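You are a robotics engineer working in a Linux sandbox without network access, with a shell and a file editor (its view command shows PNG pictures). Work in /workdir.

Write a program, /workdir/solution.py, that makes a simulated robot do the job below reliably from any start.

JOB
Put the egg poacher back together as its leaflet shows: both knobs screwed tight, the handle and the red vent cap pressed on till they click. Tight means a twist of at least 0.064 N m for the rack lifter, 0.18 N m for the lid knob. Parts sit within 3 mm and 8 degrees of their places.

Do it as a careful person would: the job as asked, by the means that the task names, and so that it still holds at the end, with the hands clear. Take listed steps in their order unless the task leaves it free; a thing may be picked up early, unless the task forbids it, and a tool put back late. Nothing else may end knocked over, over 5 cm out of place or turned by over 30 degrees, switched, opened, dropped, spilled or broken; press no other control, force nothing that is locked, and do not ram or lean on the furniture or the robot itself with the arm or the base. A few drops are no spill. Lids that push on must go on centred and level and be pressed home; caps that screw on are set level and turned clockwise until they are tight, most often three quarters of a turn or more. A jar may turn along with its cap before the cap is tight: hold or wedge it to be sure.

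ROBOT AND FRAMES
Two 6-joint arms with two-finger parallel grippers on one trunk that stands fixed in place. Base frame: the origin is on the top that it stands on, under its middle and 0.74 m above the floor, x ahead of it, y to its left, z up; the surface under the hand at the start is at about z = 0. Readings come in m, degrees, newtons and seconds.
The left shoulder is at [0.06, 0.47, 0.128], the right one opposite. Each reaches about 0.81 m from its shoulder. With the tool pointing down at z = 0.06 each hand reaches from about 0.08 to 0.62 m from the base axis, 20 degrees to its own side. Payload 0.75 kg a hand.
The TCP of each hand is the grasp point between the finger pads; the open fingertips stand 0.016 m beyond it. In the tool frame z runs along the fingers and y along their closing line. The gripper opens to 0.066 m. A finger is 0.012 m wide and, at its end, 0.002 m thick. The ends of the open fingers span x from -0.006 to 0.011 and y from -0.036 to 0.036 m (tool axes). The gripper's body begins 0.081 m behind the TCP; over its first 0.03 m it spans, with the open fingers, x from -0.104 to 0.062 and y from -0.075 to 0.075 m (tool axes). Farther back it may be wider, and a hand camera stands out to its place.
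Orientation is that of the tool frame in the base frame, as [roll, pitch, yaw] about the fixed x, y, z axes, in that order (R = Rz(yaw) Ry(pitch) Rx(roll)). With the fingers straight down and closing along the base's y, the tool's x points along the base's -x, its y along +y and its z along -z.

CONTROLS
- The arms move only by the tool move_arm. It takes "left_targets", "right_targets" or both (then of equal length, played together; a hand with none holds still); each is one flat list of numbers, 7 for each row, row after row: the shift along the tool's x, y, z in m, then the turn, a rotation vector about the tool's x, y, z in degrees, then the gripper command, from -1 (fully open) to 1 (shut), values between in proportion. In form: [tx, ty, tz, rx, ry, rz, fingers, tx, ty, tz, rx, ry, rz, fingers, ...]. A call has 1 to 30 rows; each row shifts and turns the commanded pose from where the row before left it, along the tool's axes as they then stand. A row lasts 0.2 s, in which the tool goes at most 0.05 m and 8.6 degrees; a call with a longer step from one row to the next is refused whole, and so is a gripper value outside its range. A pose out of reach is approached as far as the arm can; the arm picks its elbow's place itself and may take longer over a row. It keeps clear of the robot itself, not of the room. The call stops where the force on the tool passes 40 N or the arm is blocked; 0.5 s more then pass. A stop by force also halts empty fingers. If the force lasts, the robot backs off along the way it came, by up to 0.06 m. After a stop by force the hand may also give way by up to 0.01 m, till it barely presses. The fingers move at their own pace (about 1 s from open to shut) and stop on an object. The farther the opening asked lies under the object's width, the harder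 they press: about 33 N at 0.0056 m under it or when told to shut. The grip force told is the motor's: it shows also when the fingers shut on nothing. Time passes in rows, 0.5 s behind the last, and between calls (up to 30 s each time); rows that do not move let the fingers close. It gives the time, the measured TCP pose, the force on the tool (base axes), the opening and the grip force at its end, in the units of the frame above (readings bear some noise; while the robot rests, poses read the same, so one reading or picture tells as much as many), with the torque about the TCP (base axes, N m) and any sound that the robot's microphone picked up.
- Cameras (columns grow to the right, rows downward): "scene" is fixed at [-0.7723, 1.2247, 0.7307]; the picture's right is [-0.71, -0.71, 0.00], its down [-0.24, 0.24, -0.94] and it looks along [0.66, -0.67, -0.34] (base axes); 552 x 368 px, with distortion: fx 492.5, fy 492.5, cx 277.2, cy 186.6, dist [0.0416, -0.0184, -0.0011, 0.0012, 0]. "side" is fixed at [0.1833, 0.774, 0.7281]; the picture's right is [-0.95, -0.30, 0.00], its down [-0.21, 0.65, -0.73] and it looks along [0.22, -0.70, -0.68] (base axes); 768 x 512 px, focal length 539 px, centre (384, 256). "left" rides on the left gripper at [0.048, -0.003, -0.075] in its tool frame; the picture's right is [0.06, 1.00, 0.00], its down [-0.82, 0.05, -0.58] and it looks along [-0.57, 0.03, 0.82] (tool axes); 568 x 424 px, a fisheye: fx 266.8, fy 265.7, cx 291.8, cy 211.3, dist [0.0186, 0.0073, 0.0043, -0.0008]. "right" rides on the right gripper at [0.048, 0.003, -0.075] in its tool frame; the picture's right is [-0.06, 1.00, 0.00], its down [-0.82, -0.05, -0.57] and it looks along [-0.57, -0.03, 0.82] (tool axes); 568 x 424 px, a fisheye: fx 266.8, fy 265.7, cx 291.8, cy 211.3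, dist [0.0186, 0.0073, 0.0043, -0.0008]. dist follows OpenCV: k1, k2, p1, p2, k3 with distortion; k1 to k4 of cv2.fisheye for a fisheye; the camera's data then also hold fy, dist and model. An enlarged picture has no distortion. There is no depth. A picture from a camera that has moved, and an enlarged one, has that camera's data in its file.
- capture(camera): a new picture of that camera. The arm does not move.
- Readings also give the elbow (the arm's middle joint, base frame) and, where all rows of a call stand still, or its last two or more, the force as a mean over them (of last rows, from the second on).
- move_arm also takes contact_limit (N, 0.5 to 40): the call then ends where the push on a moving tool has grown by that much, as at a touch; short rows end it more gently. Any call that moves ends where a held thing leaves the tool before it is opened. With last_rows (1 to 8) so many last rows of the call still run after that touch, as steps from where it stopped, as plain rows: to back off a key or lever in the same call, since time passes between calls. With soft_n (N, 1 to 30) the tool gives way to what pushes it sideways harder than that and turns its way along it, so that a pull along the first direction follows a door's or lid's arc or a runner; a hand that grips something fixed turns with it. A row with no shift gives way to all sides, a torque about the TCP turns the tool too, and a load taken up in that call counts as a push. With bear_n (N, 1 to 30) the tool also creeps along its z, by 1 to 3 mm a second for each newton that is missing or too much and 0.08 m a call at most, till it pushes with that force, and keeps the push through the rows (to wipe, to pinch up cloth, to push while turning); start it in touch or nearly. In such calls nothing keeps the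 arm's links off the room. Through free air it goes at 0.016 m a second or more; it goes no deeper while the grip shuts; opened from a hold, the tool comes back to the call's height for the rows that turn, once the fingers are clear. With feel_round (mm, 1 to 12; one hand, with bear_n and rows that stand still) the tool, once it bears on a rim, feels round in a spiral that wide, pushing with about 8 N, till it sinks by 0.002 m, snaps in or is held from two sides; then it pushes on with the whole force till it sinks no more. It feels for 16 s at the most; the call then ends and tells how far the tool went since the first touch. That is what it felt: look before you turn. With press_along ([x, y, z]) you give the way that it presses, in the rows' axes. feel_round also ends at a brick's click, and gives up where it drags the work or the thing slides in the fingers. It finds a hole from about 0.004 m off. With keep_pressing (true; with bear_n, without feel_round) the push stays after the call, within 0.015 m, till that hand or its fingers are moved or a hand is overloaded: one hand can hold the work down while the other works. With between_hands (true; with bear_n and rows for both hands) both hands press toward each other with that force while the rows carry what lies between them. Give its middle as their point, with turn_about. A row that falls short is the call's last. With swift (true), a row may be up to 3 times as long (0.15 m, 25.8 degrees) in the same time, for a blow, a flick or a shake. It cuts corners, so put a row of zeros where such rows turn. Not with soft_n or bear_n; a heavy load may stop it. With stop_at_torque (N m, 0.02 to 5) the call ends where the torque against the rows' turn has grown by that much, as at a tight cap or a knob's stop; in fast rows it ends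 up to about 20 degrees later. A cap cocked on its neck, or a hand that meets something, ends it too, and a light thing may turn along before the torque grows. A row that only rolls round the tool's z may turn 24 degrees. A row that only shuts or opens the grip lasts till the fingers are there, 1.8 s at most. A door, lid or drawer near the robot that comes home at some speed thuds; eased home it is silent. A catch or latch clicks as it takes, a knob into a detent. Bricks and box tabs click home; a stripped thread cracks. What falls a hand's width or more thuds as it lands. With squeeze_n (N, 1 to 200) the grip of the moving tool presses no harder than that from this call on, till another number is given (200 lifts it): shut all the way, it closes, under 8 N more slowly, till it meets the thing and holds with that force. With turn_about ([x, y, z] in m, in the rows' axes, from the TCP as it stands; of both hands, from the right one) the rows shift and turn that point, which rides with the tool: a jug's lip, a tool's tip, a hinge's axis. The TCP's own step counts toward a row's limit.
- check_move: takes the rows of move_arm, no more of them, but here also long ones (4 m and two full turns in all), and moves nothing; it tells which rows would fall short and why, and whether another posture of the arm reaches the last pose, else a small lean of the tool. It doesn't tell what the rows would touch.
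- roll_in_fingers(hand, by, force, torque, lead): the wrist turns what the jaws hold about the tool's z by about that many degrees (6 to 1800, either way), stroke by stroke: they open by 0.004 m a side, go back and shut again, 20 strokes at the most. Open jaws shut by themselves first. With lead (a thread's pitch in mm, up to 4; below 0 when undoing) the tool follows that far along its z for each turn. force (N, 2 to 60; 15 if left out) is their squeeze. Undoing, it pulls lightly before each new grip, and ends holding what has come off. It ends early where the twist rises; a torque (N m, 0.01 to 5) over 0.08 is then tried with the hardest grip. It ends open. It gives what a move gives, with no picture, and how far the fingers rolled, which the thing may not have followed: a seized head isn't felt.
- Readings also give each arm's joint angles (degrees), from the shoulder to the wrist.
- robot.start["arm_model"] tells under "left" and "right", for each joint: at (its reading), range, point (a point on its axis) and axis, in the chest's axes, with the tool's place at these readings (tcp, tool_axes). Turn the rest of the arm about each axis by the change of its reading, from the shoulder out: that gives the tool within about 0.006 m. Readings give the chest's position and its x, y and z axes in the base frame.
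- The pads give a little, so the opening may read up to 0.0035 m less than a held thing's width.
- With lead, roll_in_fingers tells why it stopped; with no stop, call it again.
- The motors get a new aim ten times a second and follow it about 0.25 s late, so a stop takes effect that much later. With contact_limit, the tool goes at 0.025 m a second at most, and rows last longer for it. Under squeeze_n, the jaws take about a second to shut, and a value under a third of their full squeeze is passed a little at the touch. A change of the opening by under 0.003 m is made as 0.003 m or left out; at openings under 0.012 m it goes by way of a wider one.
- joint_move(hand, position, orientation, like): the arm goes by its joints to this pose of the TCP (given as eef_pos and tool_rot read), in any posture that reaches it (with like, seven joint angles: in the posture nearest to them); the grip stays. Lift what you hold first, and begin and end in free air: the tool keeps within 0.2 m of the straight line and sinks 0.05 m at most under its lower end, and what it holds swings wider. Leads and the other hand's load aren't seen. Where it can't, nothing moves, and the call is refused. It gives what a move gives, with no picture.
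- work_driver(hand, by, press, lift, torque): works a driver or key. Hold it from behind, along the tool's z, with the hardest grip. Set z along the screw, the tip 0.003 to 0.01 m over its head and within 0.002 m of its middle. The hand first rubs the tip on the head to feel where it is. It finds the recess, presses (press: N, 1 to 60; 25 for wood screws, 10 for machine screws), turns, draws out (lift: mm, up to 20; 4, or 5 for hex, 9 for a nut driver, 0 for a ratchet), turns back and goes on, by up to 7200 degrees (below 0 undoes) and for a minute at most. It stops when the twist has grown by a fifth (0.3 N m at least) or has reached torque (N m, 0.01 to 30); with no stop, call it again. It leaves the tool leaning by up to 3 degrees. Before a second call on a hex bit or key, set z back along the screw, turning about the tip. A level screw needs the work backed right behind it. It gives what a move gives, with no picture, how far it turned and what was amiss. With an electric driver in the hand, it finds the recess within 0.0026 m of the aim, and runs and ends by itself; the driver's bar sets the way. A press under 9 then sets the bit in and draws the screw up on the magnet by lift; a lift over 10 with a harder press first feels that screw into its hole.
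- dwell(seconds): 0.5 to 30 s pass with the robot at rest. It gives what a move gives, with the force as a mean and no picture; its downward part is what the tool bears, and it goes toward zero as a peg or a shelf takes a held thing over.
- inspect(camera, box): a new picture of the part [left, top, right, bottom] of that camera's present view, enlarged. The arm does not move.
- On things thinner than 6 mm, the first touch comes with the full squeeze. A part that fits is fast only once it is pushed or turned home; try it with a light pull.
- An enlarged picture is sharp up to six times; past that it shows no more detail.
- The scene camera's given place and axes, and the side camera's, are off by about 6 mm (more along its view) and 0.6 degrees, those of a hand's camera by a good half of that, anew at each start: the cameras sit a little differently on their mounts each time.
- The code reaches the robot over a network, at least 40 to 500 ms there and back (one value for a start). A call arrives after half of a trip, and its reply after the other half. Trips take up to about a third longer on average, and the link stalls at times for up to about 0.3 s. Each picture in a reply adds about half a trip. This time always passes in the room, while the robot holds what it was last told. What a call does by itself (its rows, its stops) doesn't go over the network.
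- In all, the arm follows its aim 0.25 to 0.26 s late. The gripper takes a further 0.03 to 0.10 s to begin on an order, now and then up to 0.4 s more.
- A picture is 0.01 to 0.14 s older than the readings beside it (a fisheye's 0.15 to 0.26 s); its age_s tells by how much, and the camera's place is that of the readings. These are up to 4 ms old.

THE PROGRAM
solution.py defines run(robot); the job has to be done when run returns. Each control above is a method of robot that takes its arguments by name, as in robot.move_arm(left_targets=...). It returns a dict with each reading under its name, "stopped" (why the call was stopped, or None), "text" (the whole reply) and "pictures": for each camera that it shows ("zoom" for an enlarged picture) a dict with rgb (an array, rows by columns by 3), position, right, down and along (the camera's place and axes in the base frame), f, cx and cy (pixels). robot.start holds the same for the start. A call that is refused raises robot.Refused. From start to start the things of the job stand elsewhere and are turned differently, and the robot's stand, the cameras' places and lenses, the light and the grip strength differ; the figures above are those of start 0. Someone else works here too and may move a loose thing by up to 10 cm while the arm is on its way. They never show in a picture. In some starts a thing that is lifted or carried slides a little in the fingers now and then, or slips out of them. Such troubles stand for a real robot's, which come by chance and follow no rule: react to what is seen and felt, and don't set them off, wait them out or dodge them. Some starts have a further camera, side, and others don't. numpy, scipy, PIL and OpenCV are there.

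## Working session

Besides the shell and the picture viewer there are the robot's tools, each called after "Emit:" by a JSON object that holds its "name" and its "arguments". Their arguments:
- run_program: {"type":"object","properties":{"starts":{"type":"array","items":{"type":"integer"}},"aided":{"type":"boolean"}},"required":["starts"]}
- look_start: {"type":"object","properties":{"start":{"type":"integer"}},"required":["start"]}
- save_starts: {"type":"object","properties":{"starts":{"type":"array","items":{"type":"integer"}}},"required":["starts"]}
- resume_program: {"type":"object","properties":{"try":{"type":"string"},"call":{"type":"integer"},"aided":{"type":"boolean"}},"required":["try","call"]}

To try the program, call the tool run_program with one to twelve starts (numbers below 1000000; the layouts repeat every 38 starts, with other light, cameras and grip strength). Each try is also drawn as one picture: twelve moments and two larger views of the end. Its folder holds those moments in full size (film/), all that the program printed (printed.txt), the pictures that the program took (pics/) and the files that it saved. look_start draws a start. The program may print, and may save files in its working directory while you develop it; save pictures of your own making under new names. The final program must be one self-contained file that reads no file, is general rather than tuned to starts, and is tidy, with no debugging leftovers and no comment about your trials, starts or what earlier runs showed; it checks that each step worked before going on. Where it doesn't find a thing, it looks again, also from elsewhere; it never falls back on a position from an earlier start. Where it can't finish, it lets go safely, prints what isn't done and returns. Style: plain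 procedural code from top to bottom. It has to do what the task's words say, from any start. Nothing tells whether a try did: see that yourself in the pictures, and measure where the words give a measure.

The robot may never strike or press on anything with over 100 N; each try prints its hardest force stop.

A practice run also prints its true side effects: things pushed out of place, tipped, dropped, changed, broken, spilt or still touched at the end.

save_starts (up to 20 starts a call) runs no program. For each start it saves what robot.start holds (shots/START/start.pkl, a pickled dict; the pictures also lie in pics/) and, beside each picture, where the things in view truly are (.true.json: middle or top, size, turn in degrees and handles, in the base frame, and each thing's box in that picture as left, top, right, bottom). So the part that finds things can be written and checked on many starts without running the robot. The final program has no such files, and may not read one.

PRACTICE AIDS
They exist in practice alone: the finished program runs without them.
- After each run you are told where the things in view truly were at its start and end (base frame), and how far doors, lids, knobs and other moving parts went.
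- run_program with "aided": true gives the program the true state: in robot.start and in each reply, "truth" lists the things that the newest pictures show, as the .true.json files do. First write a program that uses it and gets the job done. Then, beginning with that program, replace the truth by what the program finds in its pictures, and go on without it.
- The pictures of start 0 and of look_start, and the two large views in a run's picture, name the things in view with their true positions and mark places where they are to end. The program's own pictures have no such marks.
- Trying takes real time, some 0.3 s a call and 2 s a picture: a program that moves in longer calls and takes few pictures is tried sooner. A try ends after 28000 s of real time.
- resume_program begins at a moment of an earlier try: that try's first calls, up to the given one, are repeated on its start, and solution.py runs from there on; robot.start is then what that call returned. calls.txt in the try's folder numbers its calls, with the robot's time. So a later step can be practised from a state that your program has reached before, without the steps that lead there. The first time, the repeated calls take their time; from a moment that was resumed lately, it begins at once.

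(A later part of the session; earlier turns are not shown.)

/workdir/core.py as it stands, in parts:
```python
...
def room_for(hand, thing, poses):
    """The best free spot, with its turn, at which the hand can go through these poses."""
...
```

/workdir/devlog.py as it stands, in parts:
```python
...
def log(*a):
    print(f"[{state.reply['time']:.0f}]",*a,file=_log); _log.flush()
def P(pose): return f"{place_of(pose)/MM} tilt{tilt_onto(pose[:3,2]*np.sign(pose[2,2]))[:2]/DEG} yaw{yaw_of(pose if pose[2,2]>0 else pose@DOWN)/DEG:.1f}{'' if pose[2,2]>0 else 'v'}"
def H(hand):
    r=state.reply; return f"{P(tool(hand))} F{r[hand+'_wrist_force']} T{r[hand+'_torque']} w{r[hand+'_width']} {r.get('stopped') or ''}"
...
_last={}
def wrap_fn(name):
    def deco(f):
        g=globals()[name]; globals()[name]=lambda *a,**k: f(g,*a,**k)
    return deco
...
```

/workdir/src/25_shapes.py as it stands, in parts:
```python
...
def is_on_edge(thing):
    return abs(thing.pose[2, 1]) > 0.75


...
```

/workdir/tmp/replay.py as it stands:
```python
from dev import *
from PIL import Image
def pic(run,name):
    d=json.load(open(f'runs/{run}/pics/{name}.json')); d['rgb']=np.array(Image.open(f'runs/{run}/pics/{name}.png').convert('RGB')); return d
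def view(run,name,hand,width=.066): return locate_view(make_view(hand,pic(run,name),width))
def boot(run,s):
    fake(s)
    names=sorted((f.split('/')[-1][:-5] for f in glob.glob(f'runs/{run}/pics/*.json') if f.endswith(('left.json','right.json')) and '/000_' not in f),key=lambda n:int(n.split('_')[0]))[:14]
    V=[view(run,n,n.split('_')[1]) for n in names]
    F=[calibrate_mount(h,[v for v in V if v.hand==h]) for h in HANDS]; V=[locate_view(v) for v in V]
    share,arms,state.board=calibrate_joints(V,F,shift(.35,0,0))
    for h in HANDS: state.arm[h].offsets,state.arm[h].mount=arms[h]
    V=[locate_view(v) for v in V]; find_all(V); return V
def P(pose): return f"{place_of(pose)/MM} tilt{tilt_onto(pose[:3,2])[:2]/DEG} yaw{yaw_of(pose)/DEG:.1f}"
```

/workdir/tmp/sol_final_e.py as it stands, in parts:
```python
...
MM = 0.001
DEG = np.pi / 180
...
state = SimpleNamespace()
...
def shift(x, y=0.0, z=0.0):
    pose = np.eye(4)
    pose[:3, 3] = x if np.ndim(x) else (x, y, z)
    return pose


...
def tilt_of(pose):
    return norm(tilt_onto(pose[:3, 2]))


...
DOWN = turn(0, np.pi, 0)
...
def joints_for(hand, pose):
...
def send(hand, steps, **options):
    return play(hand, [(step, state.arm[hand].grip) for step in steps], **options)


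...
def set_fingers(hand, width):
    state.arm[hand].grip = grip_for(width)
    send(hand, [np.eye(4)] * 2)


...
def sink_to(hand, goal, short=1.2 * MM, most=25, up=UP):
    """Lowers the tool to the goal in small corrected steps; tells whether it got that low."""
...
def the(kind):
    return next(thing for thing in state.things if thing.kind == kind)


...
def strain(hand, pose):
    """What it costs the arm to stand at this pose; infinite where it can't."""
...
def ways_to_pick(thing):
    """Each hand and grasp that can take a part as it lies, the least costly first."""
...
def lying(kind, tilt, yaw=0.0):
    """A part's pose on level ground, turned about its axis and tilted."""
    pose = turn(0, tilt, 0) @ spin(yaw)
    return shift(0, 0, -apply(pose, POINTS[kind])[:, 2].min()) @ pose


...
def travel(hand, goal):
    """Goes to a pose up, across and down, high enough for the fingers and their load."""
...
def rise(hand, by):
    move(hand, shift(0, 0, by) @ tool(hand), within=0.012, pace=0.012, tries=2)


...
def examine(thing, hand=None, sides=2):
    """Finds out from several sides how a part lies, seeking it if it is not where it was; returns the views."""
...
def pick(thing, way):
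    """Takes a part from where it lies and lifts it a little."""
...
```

```bash
cd /workdir && cat src/45_find.py; diff <(cat tmp/sol_final_e.py) solution.py | head -150; cat build.sh; cat tmp/r204.py
```

```text
# ---------------------------------------------------------------- finding the parts

STEP = 0.003
GRID = np.stack(np.meshgrid(np.arange(-0.03, 0.6, STEP), np.arange(-0.52, 0.58, STEP), [0.0]), -1)[:, :, 0]
# Where a part is sought: the height of a level cut through it, and its radius there (mm).
CUTS = {"pan": (58, 96.5), "lid": (10, 99), "rack": (8, 93), "cup": (25, 34), "cap": (8, 7.5),
        "handle": (10, 12), "guard": (6, 22), "knob": (20, 18.5), "lifter": (15, 10)}


def greenness(rgb):
    return rgb[..., 1] / np.sqrt(rgb[..., 0] * rgb[..., 2])


def colour_match(view, kind):
    """How much each pixel has the colour of this kind of part, from 0 to 1."""
    rgb = cv2.GaussianBlur(view.rgb.astype(np.float32), (0, 0), 0.8) + 3
    red, green, blue = np.moveaxis(rgb, -1, 0)
    teal = np.clip(((green + blue) / (2 * red) - 1.2) / 0.2, 0, 1)
    if kind == "cup":
        return teal
    if kind == "cap":
        return np.clip((red / green - 1.7) / 0.4, 0, 1)
    light = rgb.max(2)
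    size = round(0.27 * view.focal[0])
    ground = cv2.morphologyEx(light, cv2.MORPH_CLOSE, np.ones((size, size), np.uint8))
    grey = np.clip((1.08 - greenness(rgb) / state.arm[view.hand].cast) / 0.04, 0, 1)
    return np.clip((np.log(ground / light) - 0.5) / 0.35, 0, 1) * (1 - teal) * grey


def edge_ways(image):
    """Each pixel's edge as a complex number: its strength, up to 1, and twice its direction."""
    slope = cv2.Sobel(image, cv2.CV_32F, 1, 0) + 1j * cv2.Sobel(image, cv2.CV_32F, 0, 1)
    square = (slope ** 2).sum(2)
    return square / (abs(square) + 6)


def seen_from_above(views, kind, heights, level):
    """What the views show, on average, on a cut at these heights over the table, and where they do."""
    points = GRID.copy()
    points[..., 2] = level
    total, count = 0, np.zeros(GRID.shape[:2], np.float32)
    for view in views:
        eye = place_of(view.camera)
        pixels = to_pixels(view, apply(inverse(view.camera), points))
        shown = is_free(view, pixels) & (norm(points - eye) < 2.2 * (eye[2] - level))
        shown[shown] = in_sight(heights, eye, points[shown])
        if kind in STEEL:
            shown = cv2.erode(shown.astype(np.uint8), disc(1)) > 0
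            total = total + shown * edge_ways(sample(view.image, pixels))
        else:
            total = total + shown * sample(colour_match(view, kind), pixels)
        count += shown
    return total / np.maximum(count, 1), (count > 0).astype(np.float32)


def mean_under(kernel, values, known):
    total = cv2.filter2D(values.astype(np.float32), -1, kernel.astype(np.float32))
    weight = cv2.filter2D(known, -1, abs(kernel).astype(np.float32))
    return total / np.maximum(weight, 0.6 * abs(kernel).sum())


def candidates(kind, views, without=None, count=3):
    """The likeliest upright poses of such a part, each with a score up to 1."""
    cut, radius = MM * np.array(CUTS[kind])
    heights = height_map([without], margin=4 * MM)
    support = np.full(GRID.shape[:2], BOARD_TOP) if kind in STEEL else height_at(heights, GRID)
    if without and without.base:
        support[:], heights[:] = without.pose[2, 3], 0
    values, known = seen_from_above(views, kind, heights, support + cut)
    for thing in state.things:
        if thing is not without and thing.kind not in STEEL and kind not in STEEL and not is_covered(thing):
            corners = (apply(thing.pose, POINTS[thing.kind]) - GRID[0, 0])[:, :2] / STEP
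            border = cv2.convexHull(np.round(corners).astype(np.int32))
            cv2.fillConvexPoly(known, border, 0)
            cv2.polylines(known, [border], True, 0, 3)
    spot = STEP * (np.arange(-36, 37) + 1j * np.arange(-36, 37)[:, None])
    yaws, scores = np.arange(0, 180, 5) * DEG if kind == "handle" else [0], []
    for yaw in yaws:
        if kind in STEEL:
            ring = np.exp(-((abs(spot) - radius) / (2.5 * MM)) ** 2)
            way = np.exp(2j * np.angle(spot))
            scores.append(0.64 * (mean_under(ring * way.real, values.real, known)
                                  + mean_under(ring * way.imag, values.imag, known)))
        else:
            local = spot * np.exp(-1j * yaw)
            half = 0.063 * (kind == "handle")
            beyond = abs(local - np.clip(local.real, -half, half)) - radius
            scores.append(mean_under(1.0 * (beyond < 0), values * known, known)
                          - mean_under(1.0 * (abs(beyond - 6 * MM) < 3 * MM), values * known, known))
    score, found = np.max(scores, 0) * (height_at(height_map(state.things, 0.02), GRID) < 0.02), []
    for thing in state.things:
        if thing is not without and thing.kind in STEEL and kind in STEEL and not thing.base:
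            score[norm((GRID - place_of(thing.pose)) * LEVEL) < 0.05] = 0
    for _ in range(count):
        at = np.unravel_index(score.argmax(), score.shape)
        yaw = yaws[np.argmax([each[at] for each in scores])]
        found.append((score[at], shift(GRID[at] + [0, 0, support[at]]) @ spin(yaw)))
        score[norm(GRID - GRID[at]) < min(2 * radius, 0.04)] = 0
    return found


def edge_hits(sights, window):
    """For each edge point in these sights, how well the pictures bear it out, from 0 to 1."""
    found = [find_edges(*sight, window) for sight in sights]
    return np.concatenate([[]] + [edges.weight * np.exp(-(edges.miss / edges.reach) ** 2) for edges in found if edges])


def share_of(hits):
    return hits.sum() / max(len(hits), 25)


def fit_pose(views, kind, pose, spread, windows, keys=()):
    """Refines a part's pose in pictures that may each be a little off; returns it with its sights.

    spread is how well its x and y, z, tilt and yaw are known; keys are further shapes with their seats on it.
    """
    side, height, tilt, yaw = spread
    about = apply(pose, MIDDLE[kind])

    def sights(x):
        moved = displaced(pose, x, about)
        seen = [shift(*off) @ inverse(view.camera) @ moved for view, off in zip(views, x[6:].reshape(-1, 2))]
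        return [(view, shape, at @ seat)
                for shape, seat in [(SHAPES[kind], np.eye(4)), *keys] for view, at in zip(views, seen)]

    x, _ = fit(sights, [side, side, height, tilt, tilt, yaw] + [0.5 * MM] * 2 * len(views), windows)
    return displaced(pose, x, about), sights(x)


def find_yaw(thing, views):
    """The share of the edges off a part's axis that are found at its likeliest turn, and its pose at that turn."""
    keys = [(shape, inverse(thing.pose) @ owner.pose) for shape, owner in layers_of(thing)[1:]]
    views = screened(views, thing, *fitted_to(thing))

    def roughly(pose):
        return share_of(edge_hits([(view, shape, inverse(view.camera) @ pose @ seat)
                                   for view in views for shape, seat in keys], 2.5 * MM))

    def refined(pose):
        spread = (0.5 * MM, 0.5 * MM, 0.5 * DEG, 3 * DEG)
        moved, sights = fit_pose(views, thing.kind, pose, spread, windows_from(4 * MM), keys)
        return share_of(edge_hits(sights[len(views):], 0.8 * MM)), pose @ spin(yaw_of(inverse(pose) @ moved))

    poses = sorted((thing.pose @ spin(yaw * DEG) for yaw in KEY_YAWS[thing.kind]), key=roughly)
    return max(map(refined, poses[-6:]), key=first)


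def ranked_candidates(kind, views, without=None):
    """The likeliest poses of such a part in wide pictures, best first, each with a score up to 2."""
    ranked = []
    for score, pose in candidates(kind, views, without):
        shown = screened(views, make_thing(kind, pose), without)
        pose, sights = fit_pose(shown, kind, pose, (4 * MM, 1 * MM, 0.3 * DEG, 6 * DEG), windows_from(7 * MM, 2 * MM))
        ranked.append((score + share_of(edge_hits(sights, 2 * MM)), pose))
    return sorted(ranked, key=first, reverse=True)


def find_all(views):
    """Finds all parts in the survey's pictures, the large and plain ones first."""
    for kinds in (["pan"], ["rack", "lid"], *[["cup"]] * 4, ["cap"], ["handle"], ["guard", "knob", "lifter"]):
        kinds = list(kinds)
        while kinds:
            _, pose, kind = max(((*ranked_candidates(kind, views)[0], kind) for kind in kinds), key=first)
            kinds.remove(kind)
            state.things.append(make_thing(kind, pose))
            if kind in ("pan", "cup"):
                state.things[-1].pose = find_yaw(state.things[-1], views)[1]


# The tilts (degrees) at which a part may lie, besides upright and upside down.
TILTS = {"cup": (22, 42, 62, 100, 140, 165), "lifter": (45, 80, 110), "knob": (30, 65, 100), "cap": (60, 90, 120),
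         "guard": (20, 45), "handle": (), "rack": (12,), "lid": (12,), "pan": ()}


def has_its_colour(views, kind, pose):
    """Whether the pictures show a part's colour where it would be at this pose."""
    if kind in STEEL:
        return True
    inside = [colour_match(view, kind)[(paint(view, SHAPES[kind].solids, inverse(view.camera) @ pose) > 0) & view.free]
              for view in views]
    return share_of(np.concatenate([[]] + inside)) > 0.22


def middle_by_colour(thing, views):
    """The point near a part's place where all pictures show most of its colour, other parts left out."""
    points = middle_of(thing) + MM * np.mgrid[-36:37:3, -36:37:3, -36:37:3].reshape(3, 25, -1).T
    others = [apply(other.pose, solid) for other in state.things
              if other is not thing and other.kind not in STEEL for solid in BULK[other.kind]]
    score = np.zeros(points.shape[:2])
    for view in views:
        seen = apply(inverse(view.camera), points)
        match = colour_match(view, thing.kind) * view.free * (paint(view, others, inverse(view.camera)) == 0)
        blur = 0.45 * RADIUS[thing.kind] * view.focal[0] / norm(seen).mean()
        match = cv2.GaussianBlur(match, (0, 0), blur, borderType=cv2.BORDER_CONSTANT)
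        score += np.log(sample(match, to_pixels(view, seen)) + 0.02)
    return points.reshape(-1, 3)[score.argmax()]


def ways_to_lie(thing, views):
    """The poses from which a part is sought that does not stand plainly where it was."""
    kind, poses = thing.kind, []
    if kind in ("rack", "lid", "handle", "guard"):
        asides = [np.zeros(3)] + [0.012 * heading(yaw) for yaw in ANY_YAW[::4]] + slides_of(thing)[::2]
        poses += [fallen(thing, shift(aside) @ thing.pose) for aside in asides]
    if kind in ("rack", "lid"):
        poses.append(shift(place_of(resting(thing, FITS[kind].seat))) @ spin(yaw_of(thing.pose)))
    turns = [np.zeros(3)] + [tilt * DEG * heading(way) for tilt in TILTS[kind] for way in ANY_YAW[::3]]
    middle = middle_of(thing) if kind in (*STEEL, "handle") else middle_by_colour(thing, views)
    centred = spin(yaw_of(thing.pose)) @ shift(-MIDDLE[kind])
    return poses + [shift(middle) @ turn(rotation) @ centred for rotation in turns]


def is_taken(thing, pose):
    """Whether another part is known to be at this place."""
    middle = apply(pose, MIDDLE[thing.kind])
    return any(norm(middle_of(other) - middle) < 0.6 * min(RADIUS[other.kind], RADIUS[thing.kind])
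               for other in state.things if other is not thing and other.kind not in STEEL and thing.kind not in STEEL)


def likeliest_pose(thing, views):
    """The pose that explains close pictures of a part best, and the share of its edges that they bear out.

    The pan and what is fitted to it can only have slid; a loose part may lie in any way.
    """
    kind, middle = thing.kind, MIDDLE[thing.kind]
    shown = screened(views, thing)

    def trial(pose, tilt=(3 if kind in STEEL else 10) * DEG):
        pose, sights = fit_pose(shown, kind, pose, (5 * MM, 4 * MM, tilt, 5 * DEG), windows_from(9 * MM))
        hits = edge_hits(sights, 0.8 * MM) * (not is_taken(thing, pose))
        edges = sum(len(outline(shape, seen)[0]) for _, shape, seen in sights)
        return (hits - 0.5).sum(), hits.sum() / max(len(hits), 0.3 * edges, 1), pose

    def both_ways_up(pose):
        flips = [turn(0, np.pi, 0)] if kind in ("lifter", "knob", "cap", "cup") else []
        flips += [turn(np.copysign(np.pi / 2, -pose[2, 1]), 0, 0)] if kind == "handle" else []
        about = shift(0, 0, 0.0263) if kind == "cup" else shift(middle)
        return [trial(pose)] + [trial(pose @ about @ flip @ inverse(about)) for flip in flips]

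    if not among(thing, loose()):
        trials = [trial(levelled(thing.pose), 0.1 * DEG)]
        if trials[0][1] < 0.8:
            trials += [trial(shift(slide * heading(way)) @ levelled(thing.pose), 0.1 * DEG)
                       for slide in (0.01, 0.02) for way in ANY_YAW[::4]]
        _, share, pose = max(trials, key=first)
        return pose, share
    trials = both_ways_up(thing.pose)
    if max(trials, key=first)[1] < 0.8:
        trials += map(trial, ways_to_lie(thing, views))
        for count in (3, 2):
            for _, _, pose in sorted(trials, key=first)[-count:]:
                trials += both_ways_up(pose)
    _, share, pose = max(trials, key=first)
    if tilt_of(pose) < 35 * DEG:
        _, upright_share, upright = trial(shift(apply(pose, middle)) @ spin(yaw_of(pose)) @ shift(-middle), 0.1 * DEG)
        if upright_share > 0.85 * share:
            return upright, upright_share
    return pose, share


def work_out_pose(thing, views):
    """Finds in close pictures how a part lies; tells whether they show it."""
    kind = thing.kind
    if kind == "rack" and thing.base:
        pose, share = likeliest_pose(thing.base, views)
        if share > 0.62:
            set_pose(thing.base, pose)
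    pose, share = likeliest_pose(thing, views)
    if share < (0.55 if among(thing, loose()) else 0.62) or not has_its_colour(screened(views, thing), kind, pose):
        return False
    if kind in ROUND and tilt_of(pose) > 2 * DEG:
        pose = shift(place_of(pose)) @ spin(bearing(pose[:3, 2])) @ turn(0, tilt_of(pose), 0)
    set_pose(thing, unsunk(kind, pose) if among(thing, loose()) else pose)
    if kind in KEYS:
        share, pose = find_yaw(thing, views)
        if share > 0.5 or kind != "pan":
            set_pose(thing, pose)
    return True

458a459,462
> def is_on_edge(thing):
>     return abs(thing.pose[2, 1]) > 0.75
> 
> 
818c822
<     state.working, state.heard = None, ""
---
>     state.working, state.heard, state.handle_inverted = None, "", False
1138c1142,1143
<         flips = (0, np.pi) if kind in ("lifter", "knob", "cap", "cup") else (0,)
---
>         flips = [turn(0, np.pi, 0)] if kind in ("lifter", "knob", "cap", "cup") else []
>         flips += [turn(np.copysign(np.pi / 2, -pose[2, 1]), 0, 0)] if kind == "handle" else []
1140c1145
<         return [trial(pose @ about @ turn(0, flip, 0) @ inverse(about)) for flip in flips]
---
>         return [trial(pose)] + [trial(pose @ about @ flip @ inverse(about)) for flip in flips]
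1198a1204,1205
> HANDLE_END = shift(-0.06, 0, 0.011)
> HANDLE_EDGE = shift(0, 0.007, 0.0088) @ turn(-np.pi / 2, 0, 0)
1205a1213,1214
>     "handle's end": grasps([spin(yaw) @ HANDLE_END for yaw in (0, np.pi)], 6, 24, (0,), (37,)),
>     "handle's edge": grasps([spin(yaw) @ HANDLE_EDGE for yaw in (0, np.pi)], 4, 17.6, (0, 180), (0,)),
1288,1289c1297,1298
< def all_ways(kind):
<     return [SimpleNamespace(cost=grasp.cost, hand=hand, grasp=grasp) for grasp in GRASPS[kind] for hand in HANDS]
---
> def all_ways(hold):
>     return [SimpleNamespace(cost=grasp.cost, hand=hand, grasp=grasp) for grasp in GRASPS[hold] for hand in HANDS]
1298c1307
< def ways_to_pick(thing):
---
> def ways_to_pick(thing, hold=None):
1303c1312
<     for way in all_ways(thing.kind):
---
>     for way in all_ways(hold or thing.kind):
1376a1386,1419
> def tipping():
>     """Where the tool, holding the handle by its edge, lets it go so that it tips onto its face."""
>     return [shift(0, 0, 3 * MM) @ spin(-np.pi / 2) @ lying("handle", 43 * DEG, np.pi / 2)
>             @ GRASPS["handle's edge"][0].pose]
> 
> 
> def turning():
>     """The tool's way when it lays the handle down end over end.
> 
>     The far end stays on the ground, and the handle swivels between the fingers.
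>     """
>     poses = []
>     for share in np.linspace(0, 1, 15):
>         angle = 105 + 72 * share
>         grasp, = grasps([HANDLE_END], 6, 24, (0,), (angle - 68 + 45 * share ** 2,))
>         poses.append(shift(-0.07 * (1 + np.cos(angle * DEG)), 0, 0) @ lying("handle", angle * DEG) @ grasp.pose)
>     return poses
> 
> 
> def room_for(hand, thing, poses):
>     """The best free spot, with its turn, at which the hand can go through these poses."""
>     heights, points = height_map([thing], 6 * MM), hand_points(0.04)
> 
>     def cost(place):
>         clear = all(is_clear(apply(place @ pose, points), heights) for pose in poses[::2])
>         return max(strain(hand, place @ pose) for pose in poses[::2]) if clear else np.inf
> 
>     places = [shift(spot) @ spin(yaw) for spot in free_spots(thing, True, None)[:120:4] for yaw in ANY_YAW]
>     best = min(places, key=cost, default=None)
>     if best is None or cost(best) == np.inf:
>         raise Trouble(f"there is no room to turn the {thing.kind} over")
>     return best
> 
> 
1543a1587,1589
>     if thing.kind == "handle" and norm(place_of(thing.pose) - place_of(resting(thing, FITS["handle"].seat))) < 0.02:
>         # Drooping on the pan's tongue, it would bind there.
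>         move(hand, thing.pose @ shift(-0.06) @ turn(0, -4 * DEG, 0) @ shift(0.06) @ inverse(centred), tries=1)
1586a1633,1655
> def roll_over(thing):
>     """Tips the handle flat if it lies on its side, else turns it upside down."""
>     hold, poses = ("handle's edge", tipping()) if is_on_edge(thing) else ("handle's end", turning())
>     ways = ways_to_pick(thing, hold)
>     if not ways:
>         make_way(thing, all_ways(hold))
>         return
>     hand = ways[0].hand
>     place = room_for(hand, thing, poses)
>     pick(thing, ways[0])
>     travel(hand, shift(0, 0, 0.02) @ place @ poses[0])
>     sink_to(hand, place @ poses[0])
>     state.handle_inverted = False
>     send(hand, [inverse(here) @ there for here, there in zip(poses, poses[1:])])
>     sink_to(hand, place @ poses[-1], short=3 * MM)
>     relax(hand)
>     state.load, thing.pose = None, place
>     set_fingers(hand, state.grasp.width + 0.014)
>     send(hand, [shift(0, 0, -0.01)] * 3)
>     rise(hand, 0.03)
>     examine(the("pan"), hand)
> 
> 
1721a1791,1792
>         # The handle looks the same either way up, but clicks only one way.
>         state.handle_inverted = thing.kind == "handle"
1764a1836,1838
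>     if thing.kind == "handle" and (state.handle_inverted or is_on_edge(thing)):
>         roll_over(thing)
>         return False
#!/bin/bash
cd /workdir; cat src/*.py > core.py; cat core.py "$@" > solution.py; python3 -c "import ast;ast.parse(open('solution.py').read())"
sys_=__import__('sys'); sys_.path.insert(0,'/workdir/tmp')
from replay import *
V=boot('074_start204',204)
h=the('handle'); state.things=[t for t in state.things if t.kind!='rack']
for name,poses in (('tip',tipping()),('turn',turning())):
    for p in poses[::2]: print(name,place_of(p)/MM,p[:3,2],'low',apply(p,hand_points(.04))[:,2].min().round(4))
    t=time.time(); pl=room_for('right',h,poses); print(P(pl),time.time()-t,[round(strain('right',pl@p),1) for p in poses[::2]],joints_for('right',pl@poses[0])/DEG,joints_for('right',pl@poses[-1])/DEG)
print([(w.hand,round(w.cost,1)) for w in ways_to_pick(h,"handle's end")])
h.pose=shift(.3,-.25,.012)@lying('handle',np.pi/2,np.pi/2); print(is_on_edge(h),[(w.hand,round(w.cost,1)) for w in ways_to_pick(h,"handle's edge")])
h.pose=h.pose@spin(np.pi); print(is_on_edge(h),[(w.hand,round(w.cost,1)) for w in ways_to_pick(h,"handle's edge")])
```

```bash
cd /workdir && cat > tmp/roll.py <<'EOF'

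# development only: lay the handle upside down (or on its side) before it is fitted
LAST=3
MODE='flip'
def true_handle():
    state.robot.capture(camera='scene')
    return [(np.round(np.array(t['centre'])/MM).astype(int).tolist(),t['tilt']) for t in _last.get('truth') or [] if t['name'].split()[-1]=='handle']
@wrap_fn('pick')
def _(g,thing,way):
    if not hasattr(way,'goal'): way.goal=way.start
    g(thing,way)
@wrap_fn('room_for')
def _(g,hand,thing,poses):
    r=g(hand,thing,poses); log('ROOM',hand,P(r),[round(float(strain(hand,r@p)),1) for p in poses[::2]],joints_for(hand,r@poses[0])/DEG,joints_for(hand,r@poses[-1])/DEG); return r
@wrap_fn('roll_over')
def _(g,thing):
    log('ROLL',is_on_edge(thing),P(thing.pose),true_handle()); g(thing); log('ROLLED',H(state.working),true_handle())
@wrap_fn('install')
def _(g,kind,*a):
    if kind=='handle':
        h=the('handle')
        if MODE=='flip': state.handle_inverted=True
        else:
            examine(h)
            way=[w for w in ways_to_pick(h) if abs(w.grasp.pose[0,3])<.02 and tilt_of(w.grasp.pose@DOWN)<5*DEG][0]
            side=1 if int(abs(state.robot.start['left_eef_pos'][0])*1e4)%2 else -1
            pose=shift(0,0,9*MM)@lying('handle',50*DEG,side*np.pi/2)
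            place=room_for(way.hand,h,[pose@way.grasp.pose]); pick(h,way)
            travel(way.hand,shift(0,0,.02)@place@pose@way.grasp.pose); sink_to(way.hand,place@pose@way.grasp.pose)
            state.load=None; h.pose=place@lying('handle',0,side*np.pi/2); set_fingers(way.hand,.05); send(way.hand,[shift(0,0,-.01)]*3); rise(way.hand,.03)
            log('LAID',true_handle())
    g(kind,*a)
EOF
./build.sh devlog.py tmp/roll.py && echo ok
```

```text
ok
```

Emit:
{"name": "run_program", "arguments": {"starts": [204,1,5], "aided": true}}

```text
start 204: the program ran to its end; ended at 703 s after 536 calls; force stops 0; side effects: none; picture: runs/077_start204/film.png
truly, at the start (base frame, m): poacher pan middle [0.405, -0.001, 0.041], turned -90.0 degrees; poacher rack middle [0.275, -0.25, 0.022], turned -90.0 degrees; poaching cup middle [0.156, 0.319, 0.028], turned -65.0 degrees; poaching cup middle [0.235, 0.213, 0.034], turned -125.0 degrees; poaching cup middle [0.122, 0.087, 0.022], turned 65.0 degrees; poaching cup middle [0.235, 0.009, 0.034], turned -100.0 degrees; poacher lid middle [0.425, 0.336, 0.032], turned 179.0 degrees; finger guard middle [0.088, -0.043, 0.004], turned -65.0 degrees; rack lifter middle [0.199, -0.131, 0.024], turned -171.0 degrees; lid knob middle [0.41, -0.182, 0.027], turned 108.0 degrees; vent cap middle [0.282, 0.468, 0.008], turned -31.0 degrees; poacher handle middle [0.47, -0.339, 0.021], turned -74.0 degrees; poacher board middle [0.35, 0.015, 0.006], turned -90.0 degrees; grease filter leaflet middle [0.644, -0.205, 0.133], turned -90.0 degrees; egg poacher leaflet middle [0.644, 0.235, 0.133], turned -90.0 degrees
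truly, at the end (base frame, m): poacher pan middle [0.378, -0.037, 0.041], turned -90.0 degrees; poacher rack middle [0.38, -0.023, 0.05], turned -90.0 degrees; poaching cup middle [0.155, 0.319, 0.028], turned -65.0 degrees; poaching cup middle [0.235, 0.213, 0.034], turned -125.0 degrees; poaching cup middle [0.122, 0.087, 0.022], turned 65.0 degrees; poaching cup middle [0.235, 0.009, 0.034], turned -100.0 degrees; poacher lid middle [0.425, 0.336, 0.032], turned 180.0 degrees; finger guard middle [0.088, -0.043, 0.004], turned -65.0 degrees; rack lifter middle [0.199, -0.131, 0.024], turned -171.0 degrees; lid knob middle [0.46, -0.184, 0.027], turned 90.0 degrees; vent cap middle [0.282, 0.468, 0.008], turned -31.0 degrees; poacher handle middle [0.376, -0.2, 0.057], turned -91.0 degrees; egg poacher leaflet middle [0.644, 0.235, 0.133], turned -90.0 degrees; grease filter leaflet middle [0.644, -0.205, 0.133], turned -90.0 degrees; poacher board middle [0.35, 0.015, 0.006], turned -90.0 degrees
fitting the handle: the handle can't be taken as it lies
fitting the handle: the handle did not click
The egg poacher is put together.

start 1: the program ran to its end; ended at 586 s after 474 calls; force stops 0; side effects: none; picture: runs/077_start1/film.png
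truly, at the start (base frame, m): poacher pan middle [0.405, -0.001, 0.041], turned -90.0 degrees; poacher rack middle [0.319, -0.306, 0.022], turned 155.0 degrees; poaching cup middle [0.244, 0.38, 0.034], turned -38.0 degrees; poaching cup middle [0.207, 0.231, 0.034], turned 0.0 degrees; poaching cup middle [0.235, 0.111, 0.034], turned -65.0 degrees; poaching cup middle [0.235, 0.009, 0.034], turned -100.0 degrees; poacher lid middle [0.41, 0.25, 0.032], turned -90.0 degrees; finger guard middle [0.115, -0.064, 0.004], turned -30.0 degrees; rack lifter middle [0.253, -0.137, 0.024], turned 27.0 degrees; lid knob middle [0.49, -0.13, 0.027], turned -90.0 degrees; vent cap middle [0.374, 0.422, 0.02], turned -92.0 degrees; poacher handle middle [0.48, -0.26, 0.021], turned -90.0 degrees; poacher board middle [0.35, 0.015, 0.006], turned -90.0 degrees; egg poacher leaflet middle [0.644, 0.235, 0.133], turned -90.0 degrees; grease filter leaflet middle [0.644, -0.205, 0.133], turned -90.0 degrees
truly, at the end (base frame, m): poacher pan middle [0.368, -0.04, 0.041], turned -86.0 degrees; poacher rack middle [0.364, -0.022, 0.05], turned -176.0 degrees; poaching cup middle [0.244, 0.38, 0.034], turned -38.0 degrees; poaching cup middle [0.207, 0.231, 0.034], turned 0.0 degrees; poaching cup middle [0.235, 0.111, 0.034], turned -65.0 degrees; poaching cup middle [0.111, 0.128, 0.022], turned -140.0 degrees; poacher lid middle [0.41, 0.25, 0.032], turned -90.0 degrees; finger guard middle [0.115, -0.064, 0.004], turned -30.0 degrees; rack lifter middle [0.253, -0.137, 0.024], turned 27.0 degrees; lid knob middle [0.49, -0.13, 0.027], turned -90.0 degrees; vent cap middle [0.374, 0.422, 0.02], turned -92.0 degrees; poacher handle middle [0.38, -0.202, 0.057], turned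 -86.0 degrees; egg poacher leaflet middle [0.644, 0.235, 0.133], turned -90.0 degrees; grease filter leaflet middle [0.644, -0.205, 0.133], turned -90.0 degrees; poacher board middle [0.35, 0.015, 0.006], turned -90.0 degrees
fitting the handle: the handle did not click
The egg poacher is put together.

start 5: the program ran to its end; ended at 702 s after 512 calls; force stops 0; side effects: none; picture: runs/077_start5/film.png
truly, at the start (base frame, m): poacher pan middle [0.405, -0.001, 0.041], turned -90.0 degrees; poacher rack middle [0.275, -0.25, 0.022], turned -90.0 degrees; poaching cup middle [0.214, 0.356, 0.034], turned 102.0 degrees; poaching cup middle [0.235, 0.213, 0.034], turned -125.0 degrees; poaching cup middle [0.235, 0.111, 0.034], turned -65.0 degrees; poaching cup middle [0.235, 0.009, 0.034], turned -100.0 degrees; poacher lid middle [0.41, 0.25, 0.032], turned -90.0 degrees; finger guard middle [0.118, 0.011, 0.004], turned 19.0 degrees; rack lifter middle [0.265, -0.11, 0.024], turned -90.0 degrees; lid knob middle [0.416, -0.296, 0.027], turned 112.0 degrees; vent cap middle [0.429, 0.373, 0.02], turned 33.0 degrees; poacher handle middle [0.495, -0.263, 0.021], turned 104.0 degrees; poacher board middle [0.35, 0.015, 0.006], turned -90.0 degrees; egg poacher leaflet middle [0.641, 0.272, 0.133], turned -89.0 degrees; grease filter leaflet middle [0.644, -0.205, 0.133], turned -90.0 degrees
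truly, at the end (base frame, m): poacher pan middle [0.37, -0.046, 0.041], turned -89.0 degrees; poacher rack middle [0.369, -0.031, 0.05], turned -89.0 degrees; poaching cup middle [0.214, 0.356, 0.034], turned 102.0 degrees; poaching cup middle [0.235, 0.213, 0.034], turned -125.0 degrees; poaching cup middle [0.235, 0.111, 0.034], turned -65.0 degrees; poaching cup middle [0.235, 0.009, 0.034], turned -100.0 degrees; poacher lid middle [0.41, 0.25, 0.032], turned -90.0 degrees; finger guard middle [0.118, 0.011, 0.004], turned 19.0 degrees; rack lifter middle [0.265, -0.11, 0.024], turned -90.0 degrees; lid knob middle [0.416, -0.296, 0.027], turned 112.0 degrees; vent cap middle [0.429, 0.373, 0.02], turned 33.0 degrees; poacher handle middle [0.372, -0.209, 0.057], turned -89.0 degrees; egg poacher leaflet middle [0.641, 0.272, 0.133], turned -89.0 degrees; grease filter leaflet middle [0.644, -0.205, 0.133], turned -90.0 degrees; poacher board middle [0.35, 0.015, 0.006], turned -90.0 degrees
fitting the handle: the handle is no longer where it was
fitting the handle: the handle did not click
The egg poacher is put together.
```

```bash
cd /workdir; for s in 204 1 5; do echo "=== $s"; sed -n '/STEP 2/,$p' runs/077_start$s/log.txt | grep -E "ROLL|ROOM|TROUBLE|PICK|MAKE|held|exam handle|snap|pop|thud|sink False|DRAG|stopped" | cut -c1-230; done
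```

```text
=== 204
[192] MAKE WAY knob 0
[192] PICK knob right cost 0.0 w0.037 [ 405.3 -178.4   43.5] tilt[0. 0.] yaw44.5v => [ 458.  -178.2   43. ] tilt[0. 0.] yaw30.0v
[211] #17 held knob 1.00 [-0.9  0.  -0.1] [-0.   0.1  0. ] w 0.0363 true[ 7 -2  0] t0
[215] #18 held knob 0.86 [0.9 0.3 0.4] [-0.   0.4 -0. ] w 0.0363 true[ 7 -3  1] t1
[227] DRAG [-24.8 -35.8   0. ]
[274] #23 exam handle True 0.81 key 0.0 [-6.   0.1 11.1] -> [ 458.8 -339.    22.8] tilt[ 17.3 -60.4] yaw-73.8v true[ 4 -2  2] t0
[274] ROLL True [ 458.8 -339.    22.8] tilt[ 17.3 -60.4] yaw-73.8v [([470, -339, 21], 0)]
[274] MAKE WAY handle 1
[274] TROUBLE the handle can't be taken as it lies [ 500.3 -475.6  143.3] tilt[ 0.4 -0.7] yaw105.0v F[-13.5, 1.0, -3.6] T[-0.09, -0.36, -0.04] w0.0655 
[308] #29 exam handle True 0.88 key 0.87 [  6.6   2.5 -10.8] -> [ 465.3 -336.5   12. ] tilt[-0.  0.] yaw-73.8 true[ 5 -3  0] t0
[308] ROLL False [ 465.3 -336.5   12. ] tilt[-0.  0.] yaw-73.8 [([470, -339, 21], 0)]
[308] ROOM right [ 245. -345.   12.] tilt[0. 0.] yaw30.0 [0.0, 0.0, 0.0, 0.0, 0.0, 0.0, 0.0, 0.0] [ 32.3  29.5  96.5   2.5 121.9   2.2] [ 32.4  25.8 102.5   1.   74.6   2. ]
[308] PICK handle right cost 4.7 w0.024 [ 447.7 -275.8   33.1] tilt[-35.5 -10.3] yaw-73.7v => [ 447.7 -275.8   33.1] tilt[-35.5 -10.3] yaw-73.7v
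[331] #31 held handle 0.72 [-0.3 -0.1 -1.5] [-0.6  2.5  0.3] w 0.0232 true[ 5 -2  3] t0
[365] ROLLED [217.1  21.5 178. ] tilt[ 0.2 -0.3] yaw-15.0v F[-6.5, -17.7, -6.7] T[0.22, -0.17, -0.01] w0.0659  [([246, -341, 21], 180)]
[378] #35 exam handle True 0.81 key 0.9 [-3.7  3.5  0.1] -> [ 241.3 -341.5   12.1] tilt[-0.   0.1] yaw-151.2 true[5 1 0] t180
[378] PICK handle right cost 0.3 w0.024 [ 294.3 -312.4   32. ] tilt[-0.   0.1] yaw28.8v => [ 370.3 -139.4   68.8] tilt[-0.  -0.2] yaw89.1v
[400] #37 held handle 0.88 [ 0.7  0.1 -1.4] [-0.4  0.2 -0.4] w 0.0234 true[5 1 0] t180
[406] #38 held handle 0.77 [0. 0. 0.] [-0.  0. -0.] w 0.0234 true[6 0 0] t179
[415] #40 held handle 0.92 [-0.  -0.  -0.1] [-0.1 -0.3  0. ] w 0.0234 true[ 7 -1 -1] t180
[451] TROUBLE the handle did not click [ 372.  -132.5  106.7] tilt[-0.4 -0.8] yaw89.1v F[1.5, 1.7, -5.7] T[-0.05, -0.02, 0.01] w0.0125 
[481] #46 exam handle True 0.81 key 0.87 [ 6.7  1.2 -5.9] -> [ 377.7 -197.6   42.2] tilt[6.2 0.4] yaw-86.3 true[ 6 -1  1] t174
[481] ROLL False [ 377.7 -197.6   42.2] tilt[6.2 0.4] yaw-86.3 [([384, -200, 52], 174)]
[481] ROOM right [ 245. -345.   12.] tilt[0. 0.] yaw30.0 [0.0, 0.0, 0.0, 0.0, 0.0, 0.0, 0.0, 0.0] [ 32.3  29.5  96.5   2.5 121.9   2.2] [ 32.4  25.8 102.5   1.   74.6   2. ]
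[481] PICK handle right cost 5.9 w0.024 [ 381.9 -262.6   56.3] tilt[43.1  2.8] yaw93.7v => [ 381.9 -262.6   56.3] tilt[43.1  2.8] yaw93.7v
[505] #48 held handle 0.49 [ 0.3 -0.1  0.2] [0.2 1.2 1.3] w 0.0231 true[ 7 -3  7] t174
[520]   sink False [ 0.6  0.6 -2.4] 12:4 5:3 3:4 3:12 3:14 2:21
[537] ROLLED [212.9  24.7 175.4] tilt[ 0.2 -0.3] yaw-14.8v F[-6.7, -20.7, -6.7] T[0.23, -0.16, 0.01] w0.0659  [([250, -340, 21], 0)]
[550] #52 exam handle True 0.85 key 0.94 [0.8 5.  0.1] -> [ 245.8 -340.    12.1] tilt[-0.   0.1] yaw29.4 true[4 0 0] t0
[550] MAKE WAY handle 1
[550] PICK handle right cost 0.0 w0.024 [ 275.1 -323.5   32. ] tilt[-0.   0.1] yaw29.4v => [ 268.7 -216.3   32. ] tilt[0. 0.] yaw45.0v
[572] #54 held handle 0.97 [-0.2 -0.  -0.7] [ 0.3  0.7 -0.5] w 0.023 true[5 0 0] t0
[577] #55 held handle 0.92 [0. 0. 0.] [ 0.  0. -0.] w 0.023 true[ 6  0 -1] t1
[598] #57 exam handle True 0.84 key 0.9 [ 0.4 -0.6 -1.2] -> [ 243.7 -241.1   12.2] tilt[ 0.1 -0.1] yaw44.9 true[5 0 0] t0
[598] PICK handle right cost 3.0 w0.024 [ 205.8 -278.9   32. ] tilt[ 0.1 -0.1] yaw44.9v => [ 371.1 -145.3   68.9] tilt[-0.  -0.1] yaw-89.9v
[619] #59 held handle 0.72 [0. 0. 0.] [-0.  0.  0.] w 0.0234 true[6 1 1] t0
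[627] #60 held handle 0.77 [-0.5 -0.1  0.7] [-0.5 -0.4 -0.3] w 0.0234 true[ 7 -2  0] t1
[633] #62 held handle 0.80 [-0.6  0.1 -0.3] [-0.3  0.1  0.1] w 0.0234 true[7 0 0] t1
[644]   sink False [-0.8 -0.9 -6.7] 9:1 7:6 7:8 7:6 7:13 7:10 7:10 7:19
   call 509 {'bear_n': 22} | heard: snap
=== 1
[172] DRAG [-29.4 -41.8   0. ]
[219] MAKE WAY cup 0
[219] PICK cup left cost 6.3 w0.006 [205.1  -4.9  50.2] tilt[  5.1 -11.9] yaw-67.1v => [ 76.2 140.4  38.2] tilt[ -3.4 -12.6] yaw-105.0v
[248] #20 held cup 1.00 [-1.1 -1.8 -0.2] [-2.4  0.6  1.4] w 0.0061 true[ 2 -7  0] t3
[254] #21 held cup 0.98 [ 0.1 -0.   0.1] [0.6 0.2 0.1] w 0.0061 true[ 0 -9  2] t1
[279] #23 exam handle True 0.90 key 0.98 [-0.4  1.   1. ] -> [ 486.3 -254.8   12. ] tilt[-0.  0.] yaw-89.0 true[-6 -5  0] t0
[279] ROLL False [ 486.3 -254.8   12. ] tilt[-0.  0.] yaw-89.0 [([480, -260, 21], 0)]
[279] ROOM right [ 260. -330.   12.] tilt[0. 0.] yaw75.0 [0.0, 0.0, 0.0, 0.0, 0.0, 0.0, 0.0, 0.0] [ 51.3  29.   97.3 -24.9 117.5 -21.5] [ 49.7  25.7 102.7 -10.1  72.8 -20.5]
[279] PICK handle right cost 4.4 w0.024 [ 487.3 -318.    33.1] tilt[37.   0.6] yaw91.0v => [ 487.3 -318.    33.1] tilt[37.   0.6] yaw91.0v
[303] #25 held handle 0.68 [-0.3  0.1  0.1] [-0.4 -0.4  0.3] w 0.0232 true[-6 -4  1] t0
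[332] ROLLED [211.4  21.4 180.1] tilt[ 0.3 -0.2] yaw-15.3v F[-1.0, -1.7, 2.3] T[0.0, 0.11, -0.03] w0.0661  [([256, -335, 21], 180)]
[344] #29 exam handle True 0.88 key 0.91 [ 2.7 -2.4  1. ] -> [ 262.7 -332.4   13. ] tilt[-0. -0.] yaw75.5 true[-7 -3 -1] t180
[344] PICK handle right cost 2.2 w0.024 [ 247.6 -391.    33. ] tilt[-0. -0.] yaw-104.5v => [ 377.8 -139.1   68.8] tilt[0.1 0.1] yaw94.3v
[363] #31 held handle 0.98 [ 1.5  0.1 -0.9] [0.3 0.8 0.1] w 0.0236 true[-8 -3 -3] t180
[372] #32 held handle 0.96 [0. 0. 0.] [-0.  0.  0.] w 0.0236 true[-3 -3 -2] t179
[380] #34 held handle 0.98 [0. 0. 0.] [-0.  0.  0.] w 0.0236 true[-5 -3  0] t179
[416] TROUBLE the handle did not click [ 376.  -130.6  108.2] tilt[0.7 0.4] yaw95.5v F[-0.3, 0.3, -6.6] T[0.15, -0.23, -0.02] w0.0125 
[446] #40 exam handle True 0.94 key 0.93 [ 5.4  1.8 -5.6] -> [ 387.6 -197.1   43.1] tilt[6.5 0.5] yaw-82.3 true[-5 -5  0] t174
[446] ROLL False [ 387.6 -197.1   43.1] tilt[6.5 0.5] yaw-82.3 [([383, -203, 52], 174)]
[446] ROOM right [ 260. -330.   12.] tilt[0. 0.] yaw75.0 [0.0, 0.0, 0.0, 0.0, 0.0, 0.0, 0.0, 0.0] [ 51.3  29.   97.3 -24.9 117.5 -21.5] [ 49.7  25.7 102.7 -10.1  72.8 -20.5]
[446] PICK handle right cost 5.9 w0.024 [ 396.3 -261.7   56.9] tilt[43.1  5.5] yaw97.9v => [ 396.3 -261.7   56.9] tilt[43.1  5.5] yaw97.9v
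[468] #42 held handle 0.46 [1.4 0.3 1. ] [0.7 0.9 1.8] w 0.0232 true[-6 -2  6] t173
[481]   sink False [ 0.1 -0.1 -3.8] 10:4 5:4 4:11 4:13 4:17
[497] ROLLED [209.5  21.7 175.9] tilt[-0.   0.1] yaw-15.0v F[-6.3, -17.5, -6.1] T[0.29, 0.02, -0.03] w0.0661  [([254, -334, 21], 0)]
[508] #46 exam handle True 0.88 key 0.95 [ 0.8 -2.3  1.9] -> [ 260.8 -332.3   13.9] tilt[ 0.1 -0. ] yaw75.0 true[-7 -2 -2] t0
[508] PICK handle right cost 2.3 w0.024 [ 245.1 -390.7   33.9] tilt[ 0.1 -0. ] yaw-105.0v => [ 378.2 -138.3   68.9] tilt[0.1 0. ] yaw95.0v
[529] #48 held handle 1.00 [ 2.1  0.1 -0.2] [-0.   0.8 -0.1] w 0.0232 true[-8 -2 -2] t0
[539] #49 held handle 0.95 [0. 0. 0.] [ 0.  0. -0.] w 0.0232 true[-4 -3 -1] t1
[546] #51 held handle 0.97 [0. 0. 0.] [ 0.  0. -0.] w 0.0232 true[-4 -4 -1] t1
   call 447 {'bear_n': 22} | heard: snap
=== 5
[189] DRAG [-31.1 -43.8   0. ]
[243] #18 exam handle True 0.85 key 0.98 [0.9 0.7 0.8] -> [ 503.2 -256.8   13.1] tilt[-0.  0.] yaw104.8 true[-8 -6 -1] t0
[243] ROLL False [ 503.2 -256.8   13.1] tilt[-0.  0.] yaw104.8 [([495, -263, 21], 0)]
[243] MAKE WAY handle 1
[243] PICK handle right cost 0.5 w0.024 [ 494.7 -224.4   33.1] tilt[-0.  0.] yaw104.8v => [ 268.7 -192.6   32. ] tilt[0. 0.] yaw75.0v
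[267] #20 held handle 1.00 [ 0.1  0.  -0.7] [ 0.1  0.3 -0.6] w 0.0231 true[-7 -6 -1] t0
[274] #21 held handle 0.89 [0. 0. 0.] [-0. -0. -0.] w 0.0231 true[-7 -5 -2] t1
[280]   sink False [-0.7  0.  -1.7] 12:4 6:5 3:6 2:10 2:19
[286] ROLLED [ 264.7 -198.2   67.7] tilt[-1.4  1.4] yaw74.1v F[-2.5, -4.5, -1.1] T[0.23, -0.26, 0.01] w0.066  [([250, -234, 21], 0)]
[298] #23 exam handle True 0.90 key 0.94 [-0.8 -0.8 -1. ] -> [ 257.6 -229.1   13.7] tilt[-0.  0.] yaw74.5 true[-8 -5 -1] t0
[298] ROLL False [ 257.6 -229.1   13.7] tilt[-0.  0.] yaw74.5 [([250, -234, 21], 0)]
[298] MAKE WAY handle 1
[298] PICK handle right cost 0.1 w0.024 [ 266.6 -196.8   33.7] tilt[-0.  0.] yaw74.5v => [ 268.7 -192.6   32. ] tilt[0. 0.] yaw75.0v
[304] TROUBLE the handle is no longer where it was [ 263.6 -196.1   82. ] tilt[0.  0.3] yaw74.2v F[-4.9, -6.3, 0.0] T[-0.29, 0.08, 0.03] w0.0541 
[336] #30 exam handle False 0.05 key None [0. 0. 0.] -> [ 257.6 -229.1   13.7] tilt[-0.  0.] yaw74.5 true[ 64 -22  -1] t0
[369] #35 exam handle True 0.88 key 0.99 [ 0.1 -0.1  1.2] -> [ 329.4 -245.9   13.7] tilt[0. 0.] yaw60.6 true[-7 -5 -2] t0
[369] ROLL False [ 329.4 -245.9   13.7] tilt[0. 0.] yaw60.6 [([322, -251, 21], 0)]
[369] ROOM right [ 290. -345.   12.] tilt[0. 0.] yaw75.0 [0.0, 0.0, 0.0, 0.0, 0.0, 0.0, 0.0, 0.0] [ 46.6  30.3  95.2 -29.6 116.5 -25.7] [ 44.8  27.1 100.5 -11.9  72.9 -24.7]
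[369] PICK handle right cost 6.9 w0.024 [ 298.4 -300.9   34.8] tilt[ 32.2 -18.2] yaw60.6v => [ 298.4 -300.9   34.8] tilt[ 32.2 -18.2] yaw60.6v
[392] #37 held handle 0.72 [-0.8  0.1  0.2] [0.8 0.1 1. ] w 0.023 true[-8 -6 -2] t1
[405]   sink False [-0.3  0.6 -5.6] 9:4 6:7 6:12 6:18
[424] ROLLED [218.5  16.6 181.4] tilt[ 0.4 -0.5] yaw-15.1v F[0.7, 1.9, 5.2] T[-0.31, 0.04, -0.04] w0.066  [([287, -355, 21], 180)]
[437] #41 exam handle True 0.86 key 0.91 [ 5.3 -5.6  1.8] -> [ 295.3 -350.6   13.8] tilt[ 0. -0.] yaw-104.5 true[-8 -4 -2] t180
[437] PICK handle right cost 0.4 w0.024 [ 310.5 -292.    33.8] tilt[ 0. -0.] yaw75.5v => [ 375.6 -143.8   69.6] tilt[-0.   0.1] yaw89.8v
[458] #43 held handle 0.99 [-0.8  0.1 -1.9] [ 0.1  0.1 -0.8] w 0.0235 true[-10  -5  -2] t180
[464] #44 held handle 0.93 [0. 0. 0.] [ 0. -0. -0.] w 0.0235 true[-6 -5 -2] t180
[474] #46 held handle 0.94 [0. 0. 0.] [ 0. -0. -0.] w 0.0235 true[-7 -6 -2] t180
[510] TROUBLE the handle did not click [ 375.6 -137.9  108.3] tilt[-0.  -0.2] yaw89.3v F[0.7, 1.4, -6.0] T[0.21, -0.06, -0.02] w0.0121 
[543] #52 exam handle True 0.88 key 0.99 [ 4.   2.3 -5. ] -> [ 380.  -202.5   44.8] tilt[7.4 1.1] yaw-86.8 true[-6 -5 -3] t173
[543] ROLL False [ 380.  -202.5   44.8] tilt[7.4 1.1] yaw-86.8 [([374, -209, 51], 173)]
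[543] ROOM right [ 290. -345.   12.] tilt[0. 0.] yaw75.0 [0.0, 0.0, 0.0, 0.0, 0.0, 0.0, 0.0, 0.0] [ 46.6  30.3  95.2 -29.6 116.5 -25.7] [ 44.8  27.1 100.5 -11.9  72.9 -24.7]
[543] PICK handle right cost 3.9 w0.024 [ 377.  -142.6   73.9] tilt[-29.5  -1.1] yaw-86.6v => [ 377.  -142.6   73.9] tilt[-29.5  -1.1] yaw-86.6v
[565] #54 held handle 0.93 [ 0.2  0.1 -0.9] [-0.4  0.1  0.6] w 0.0233 true[-6 -6 -1] t177
[604] ROLLED [218.5  18.7 178.8] tilt[ 0.5 -0.4] yaw-15.1v F[-2.2, -7.8, 0.3] T[0.14, -0.13, 0.01] w0.066  [([285, -352, 21], 0)]
[616] #58 exam handle True 0.86 key 0.94 [ 3.4 -2.2  2.2] -> [ 293.4 -347.2   14.2] tilt[ 0. -0.] yaw-104.3 true[-8 -5 -2] t0
[616] PICK handle right cost 0.4 w0.024 [ 308.3 -288.6   34.2] tilt[ 0. -0.] yaw75.7v => [ 376.8 -143.3   69.6] tilt[0.  0.1] yaw91.1v
[639] #60 held handle 0.99 [-0.7  0.1 -1.2] [ 0.   0.1 -0.4] w 0.0235 true[-9 -5 -2] t0
[645] #61 held handle 0.91 [0. 0. 0.] [-0.  0. -0.] w 0.0235 true[-6 -4 -3] t1
[655] #63 held handle 0.94 [0. 0. 0.] [-0.  0. -0.] w 0.0235 true[-7 -6 -3] t0
   call 485 {'bear_n': 22} | heard: snap
```

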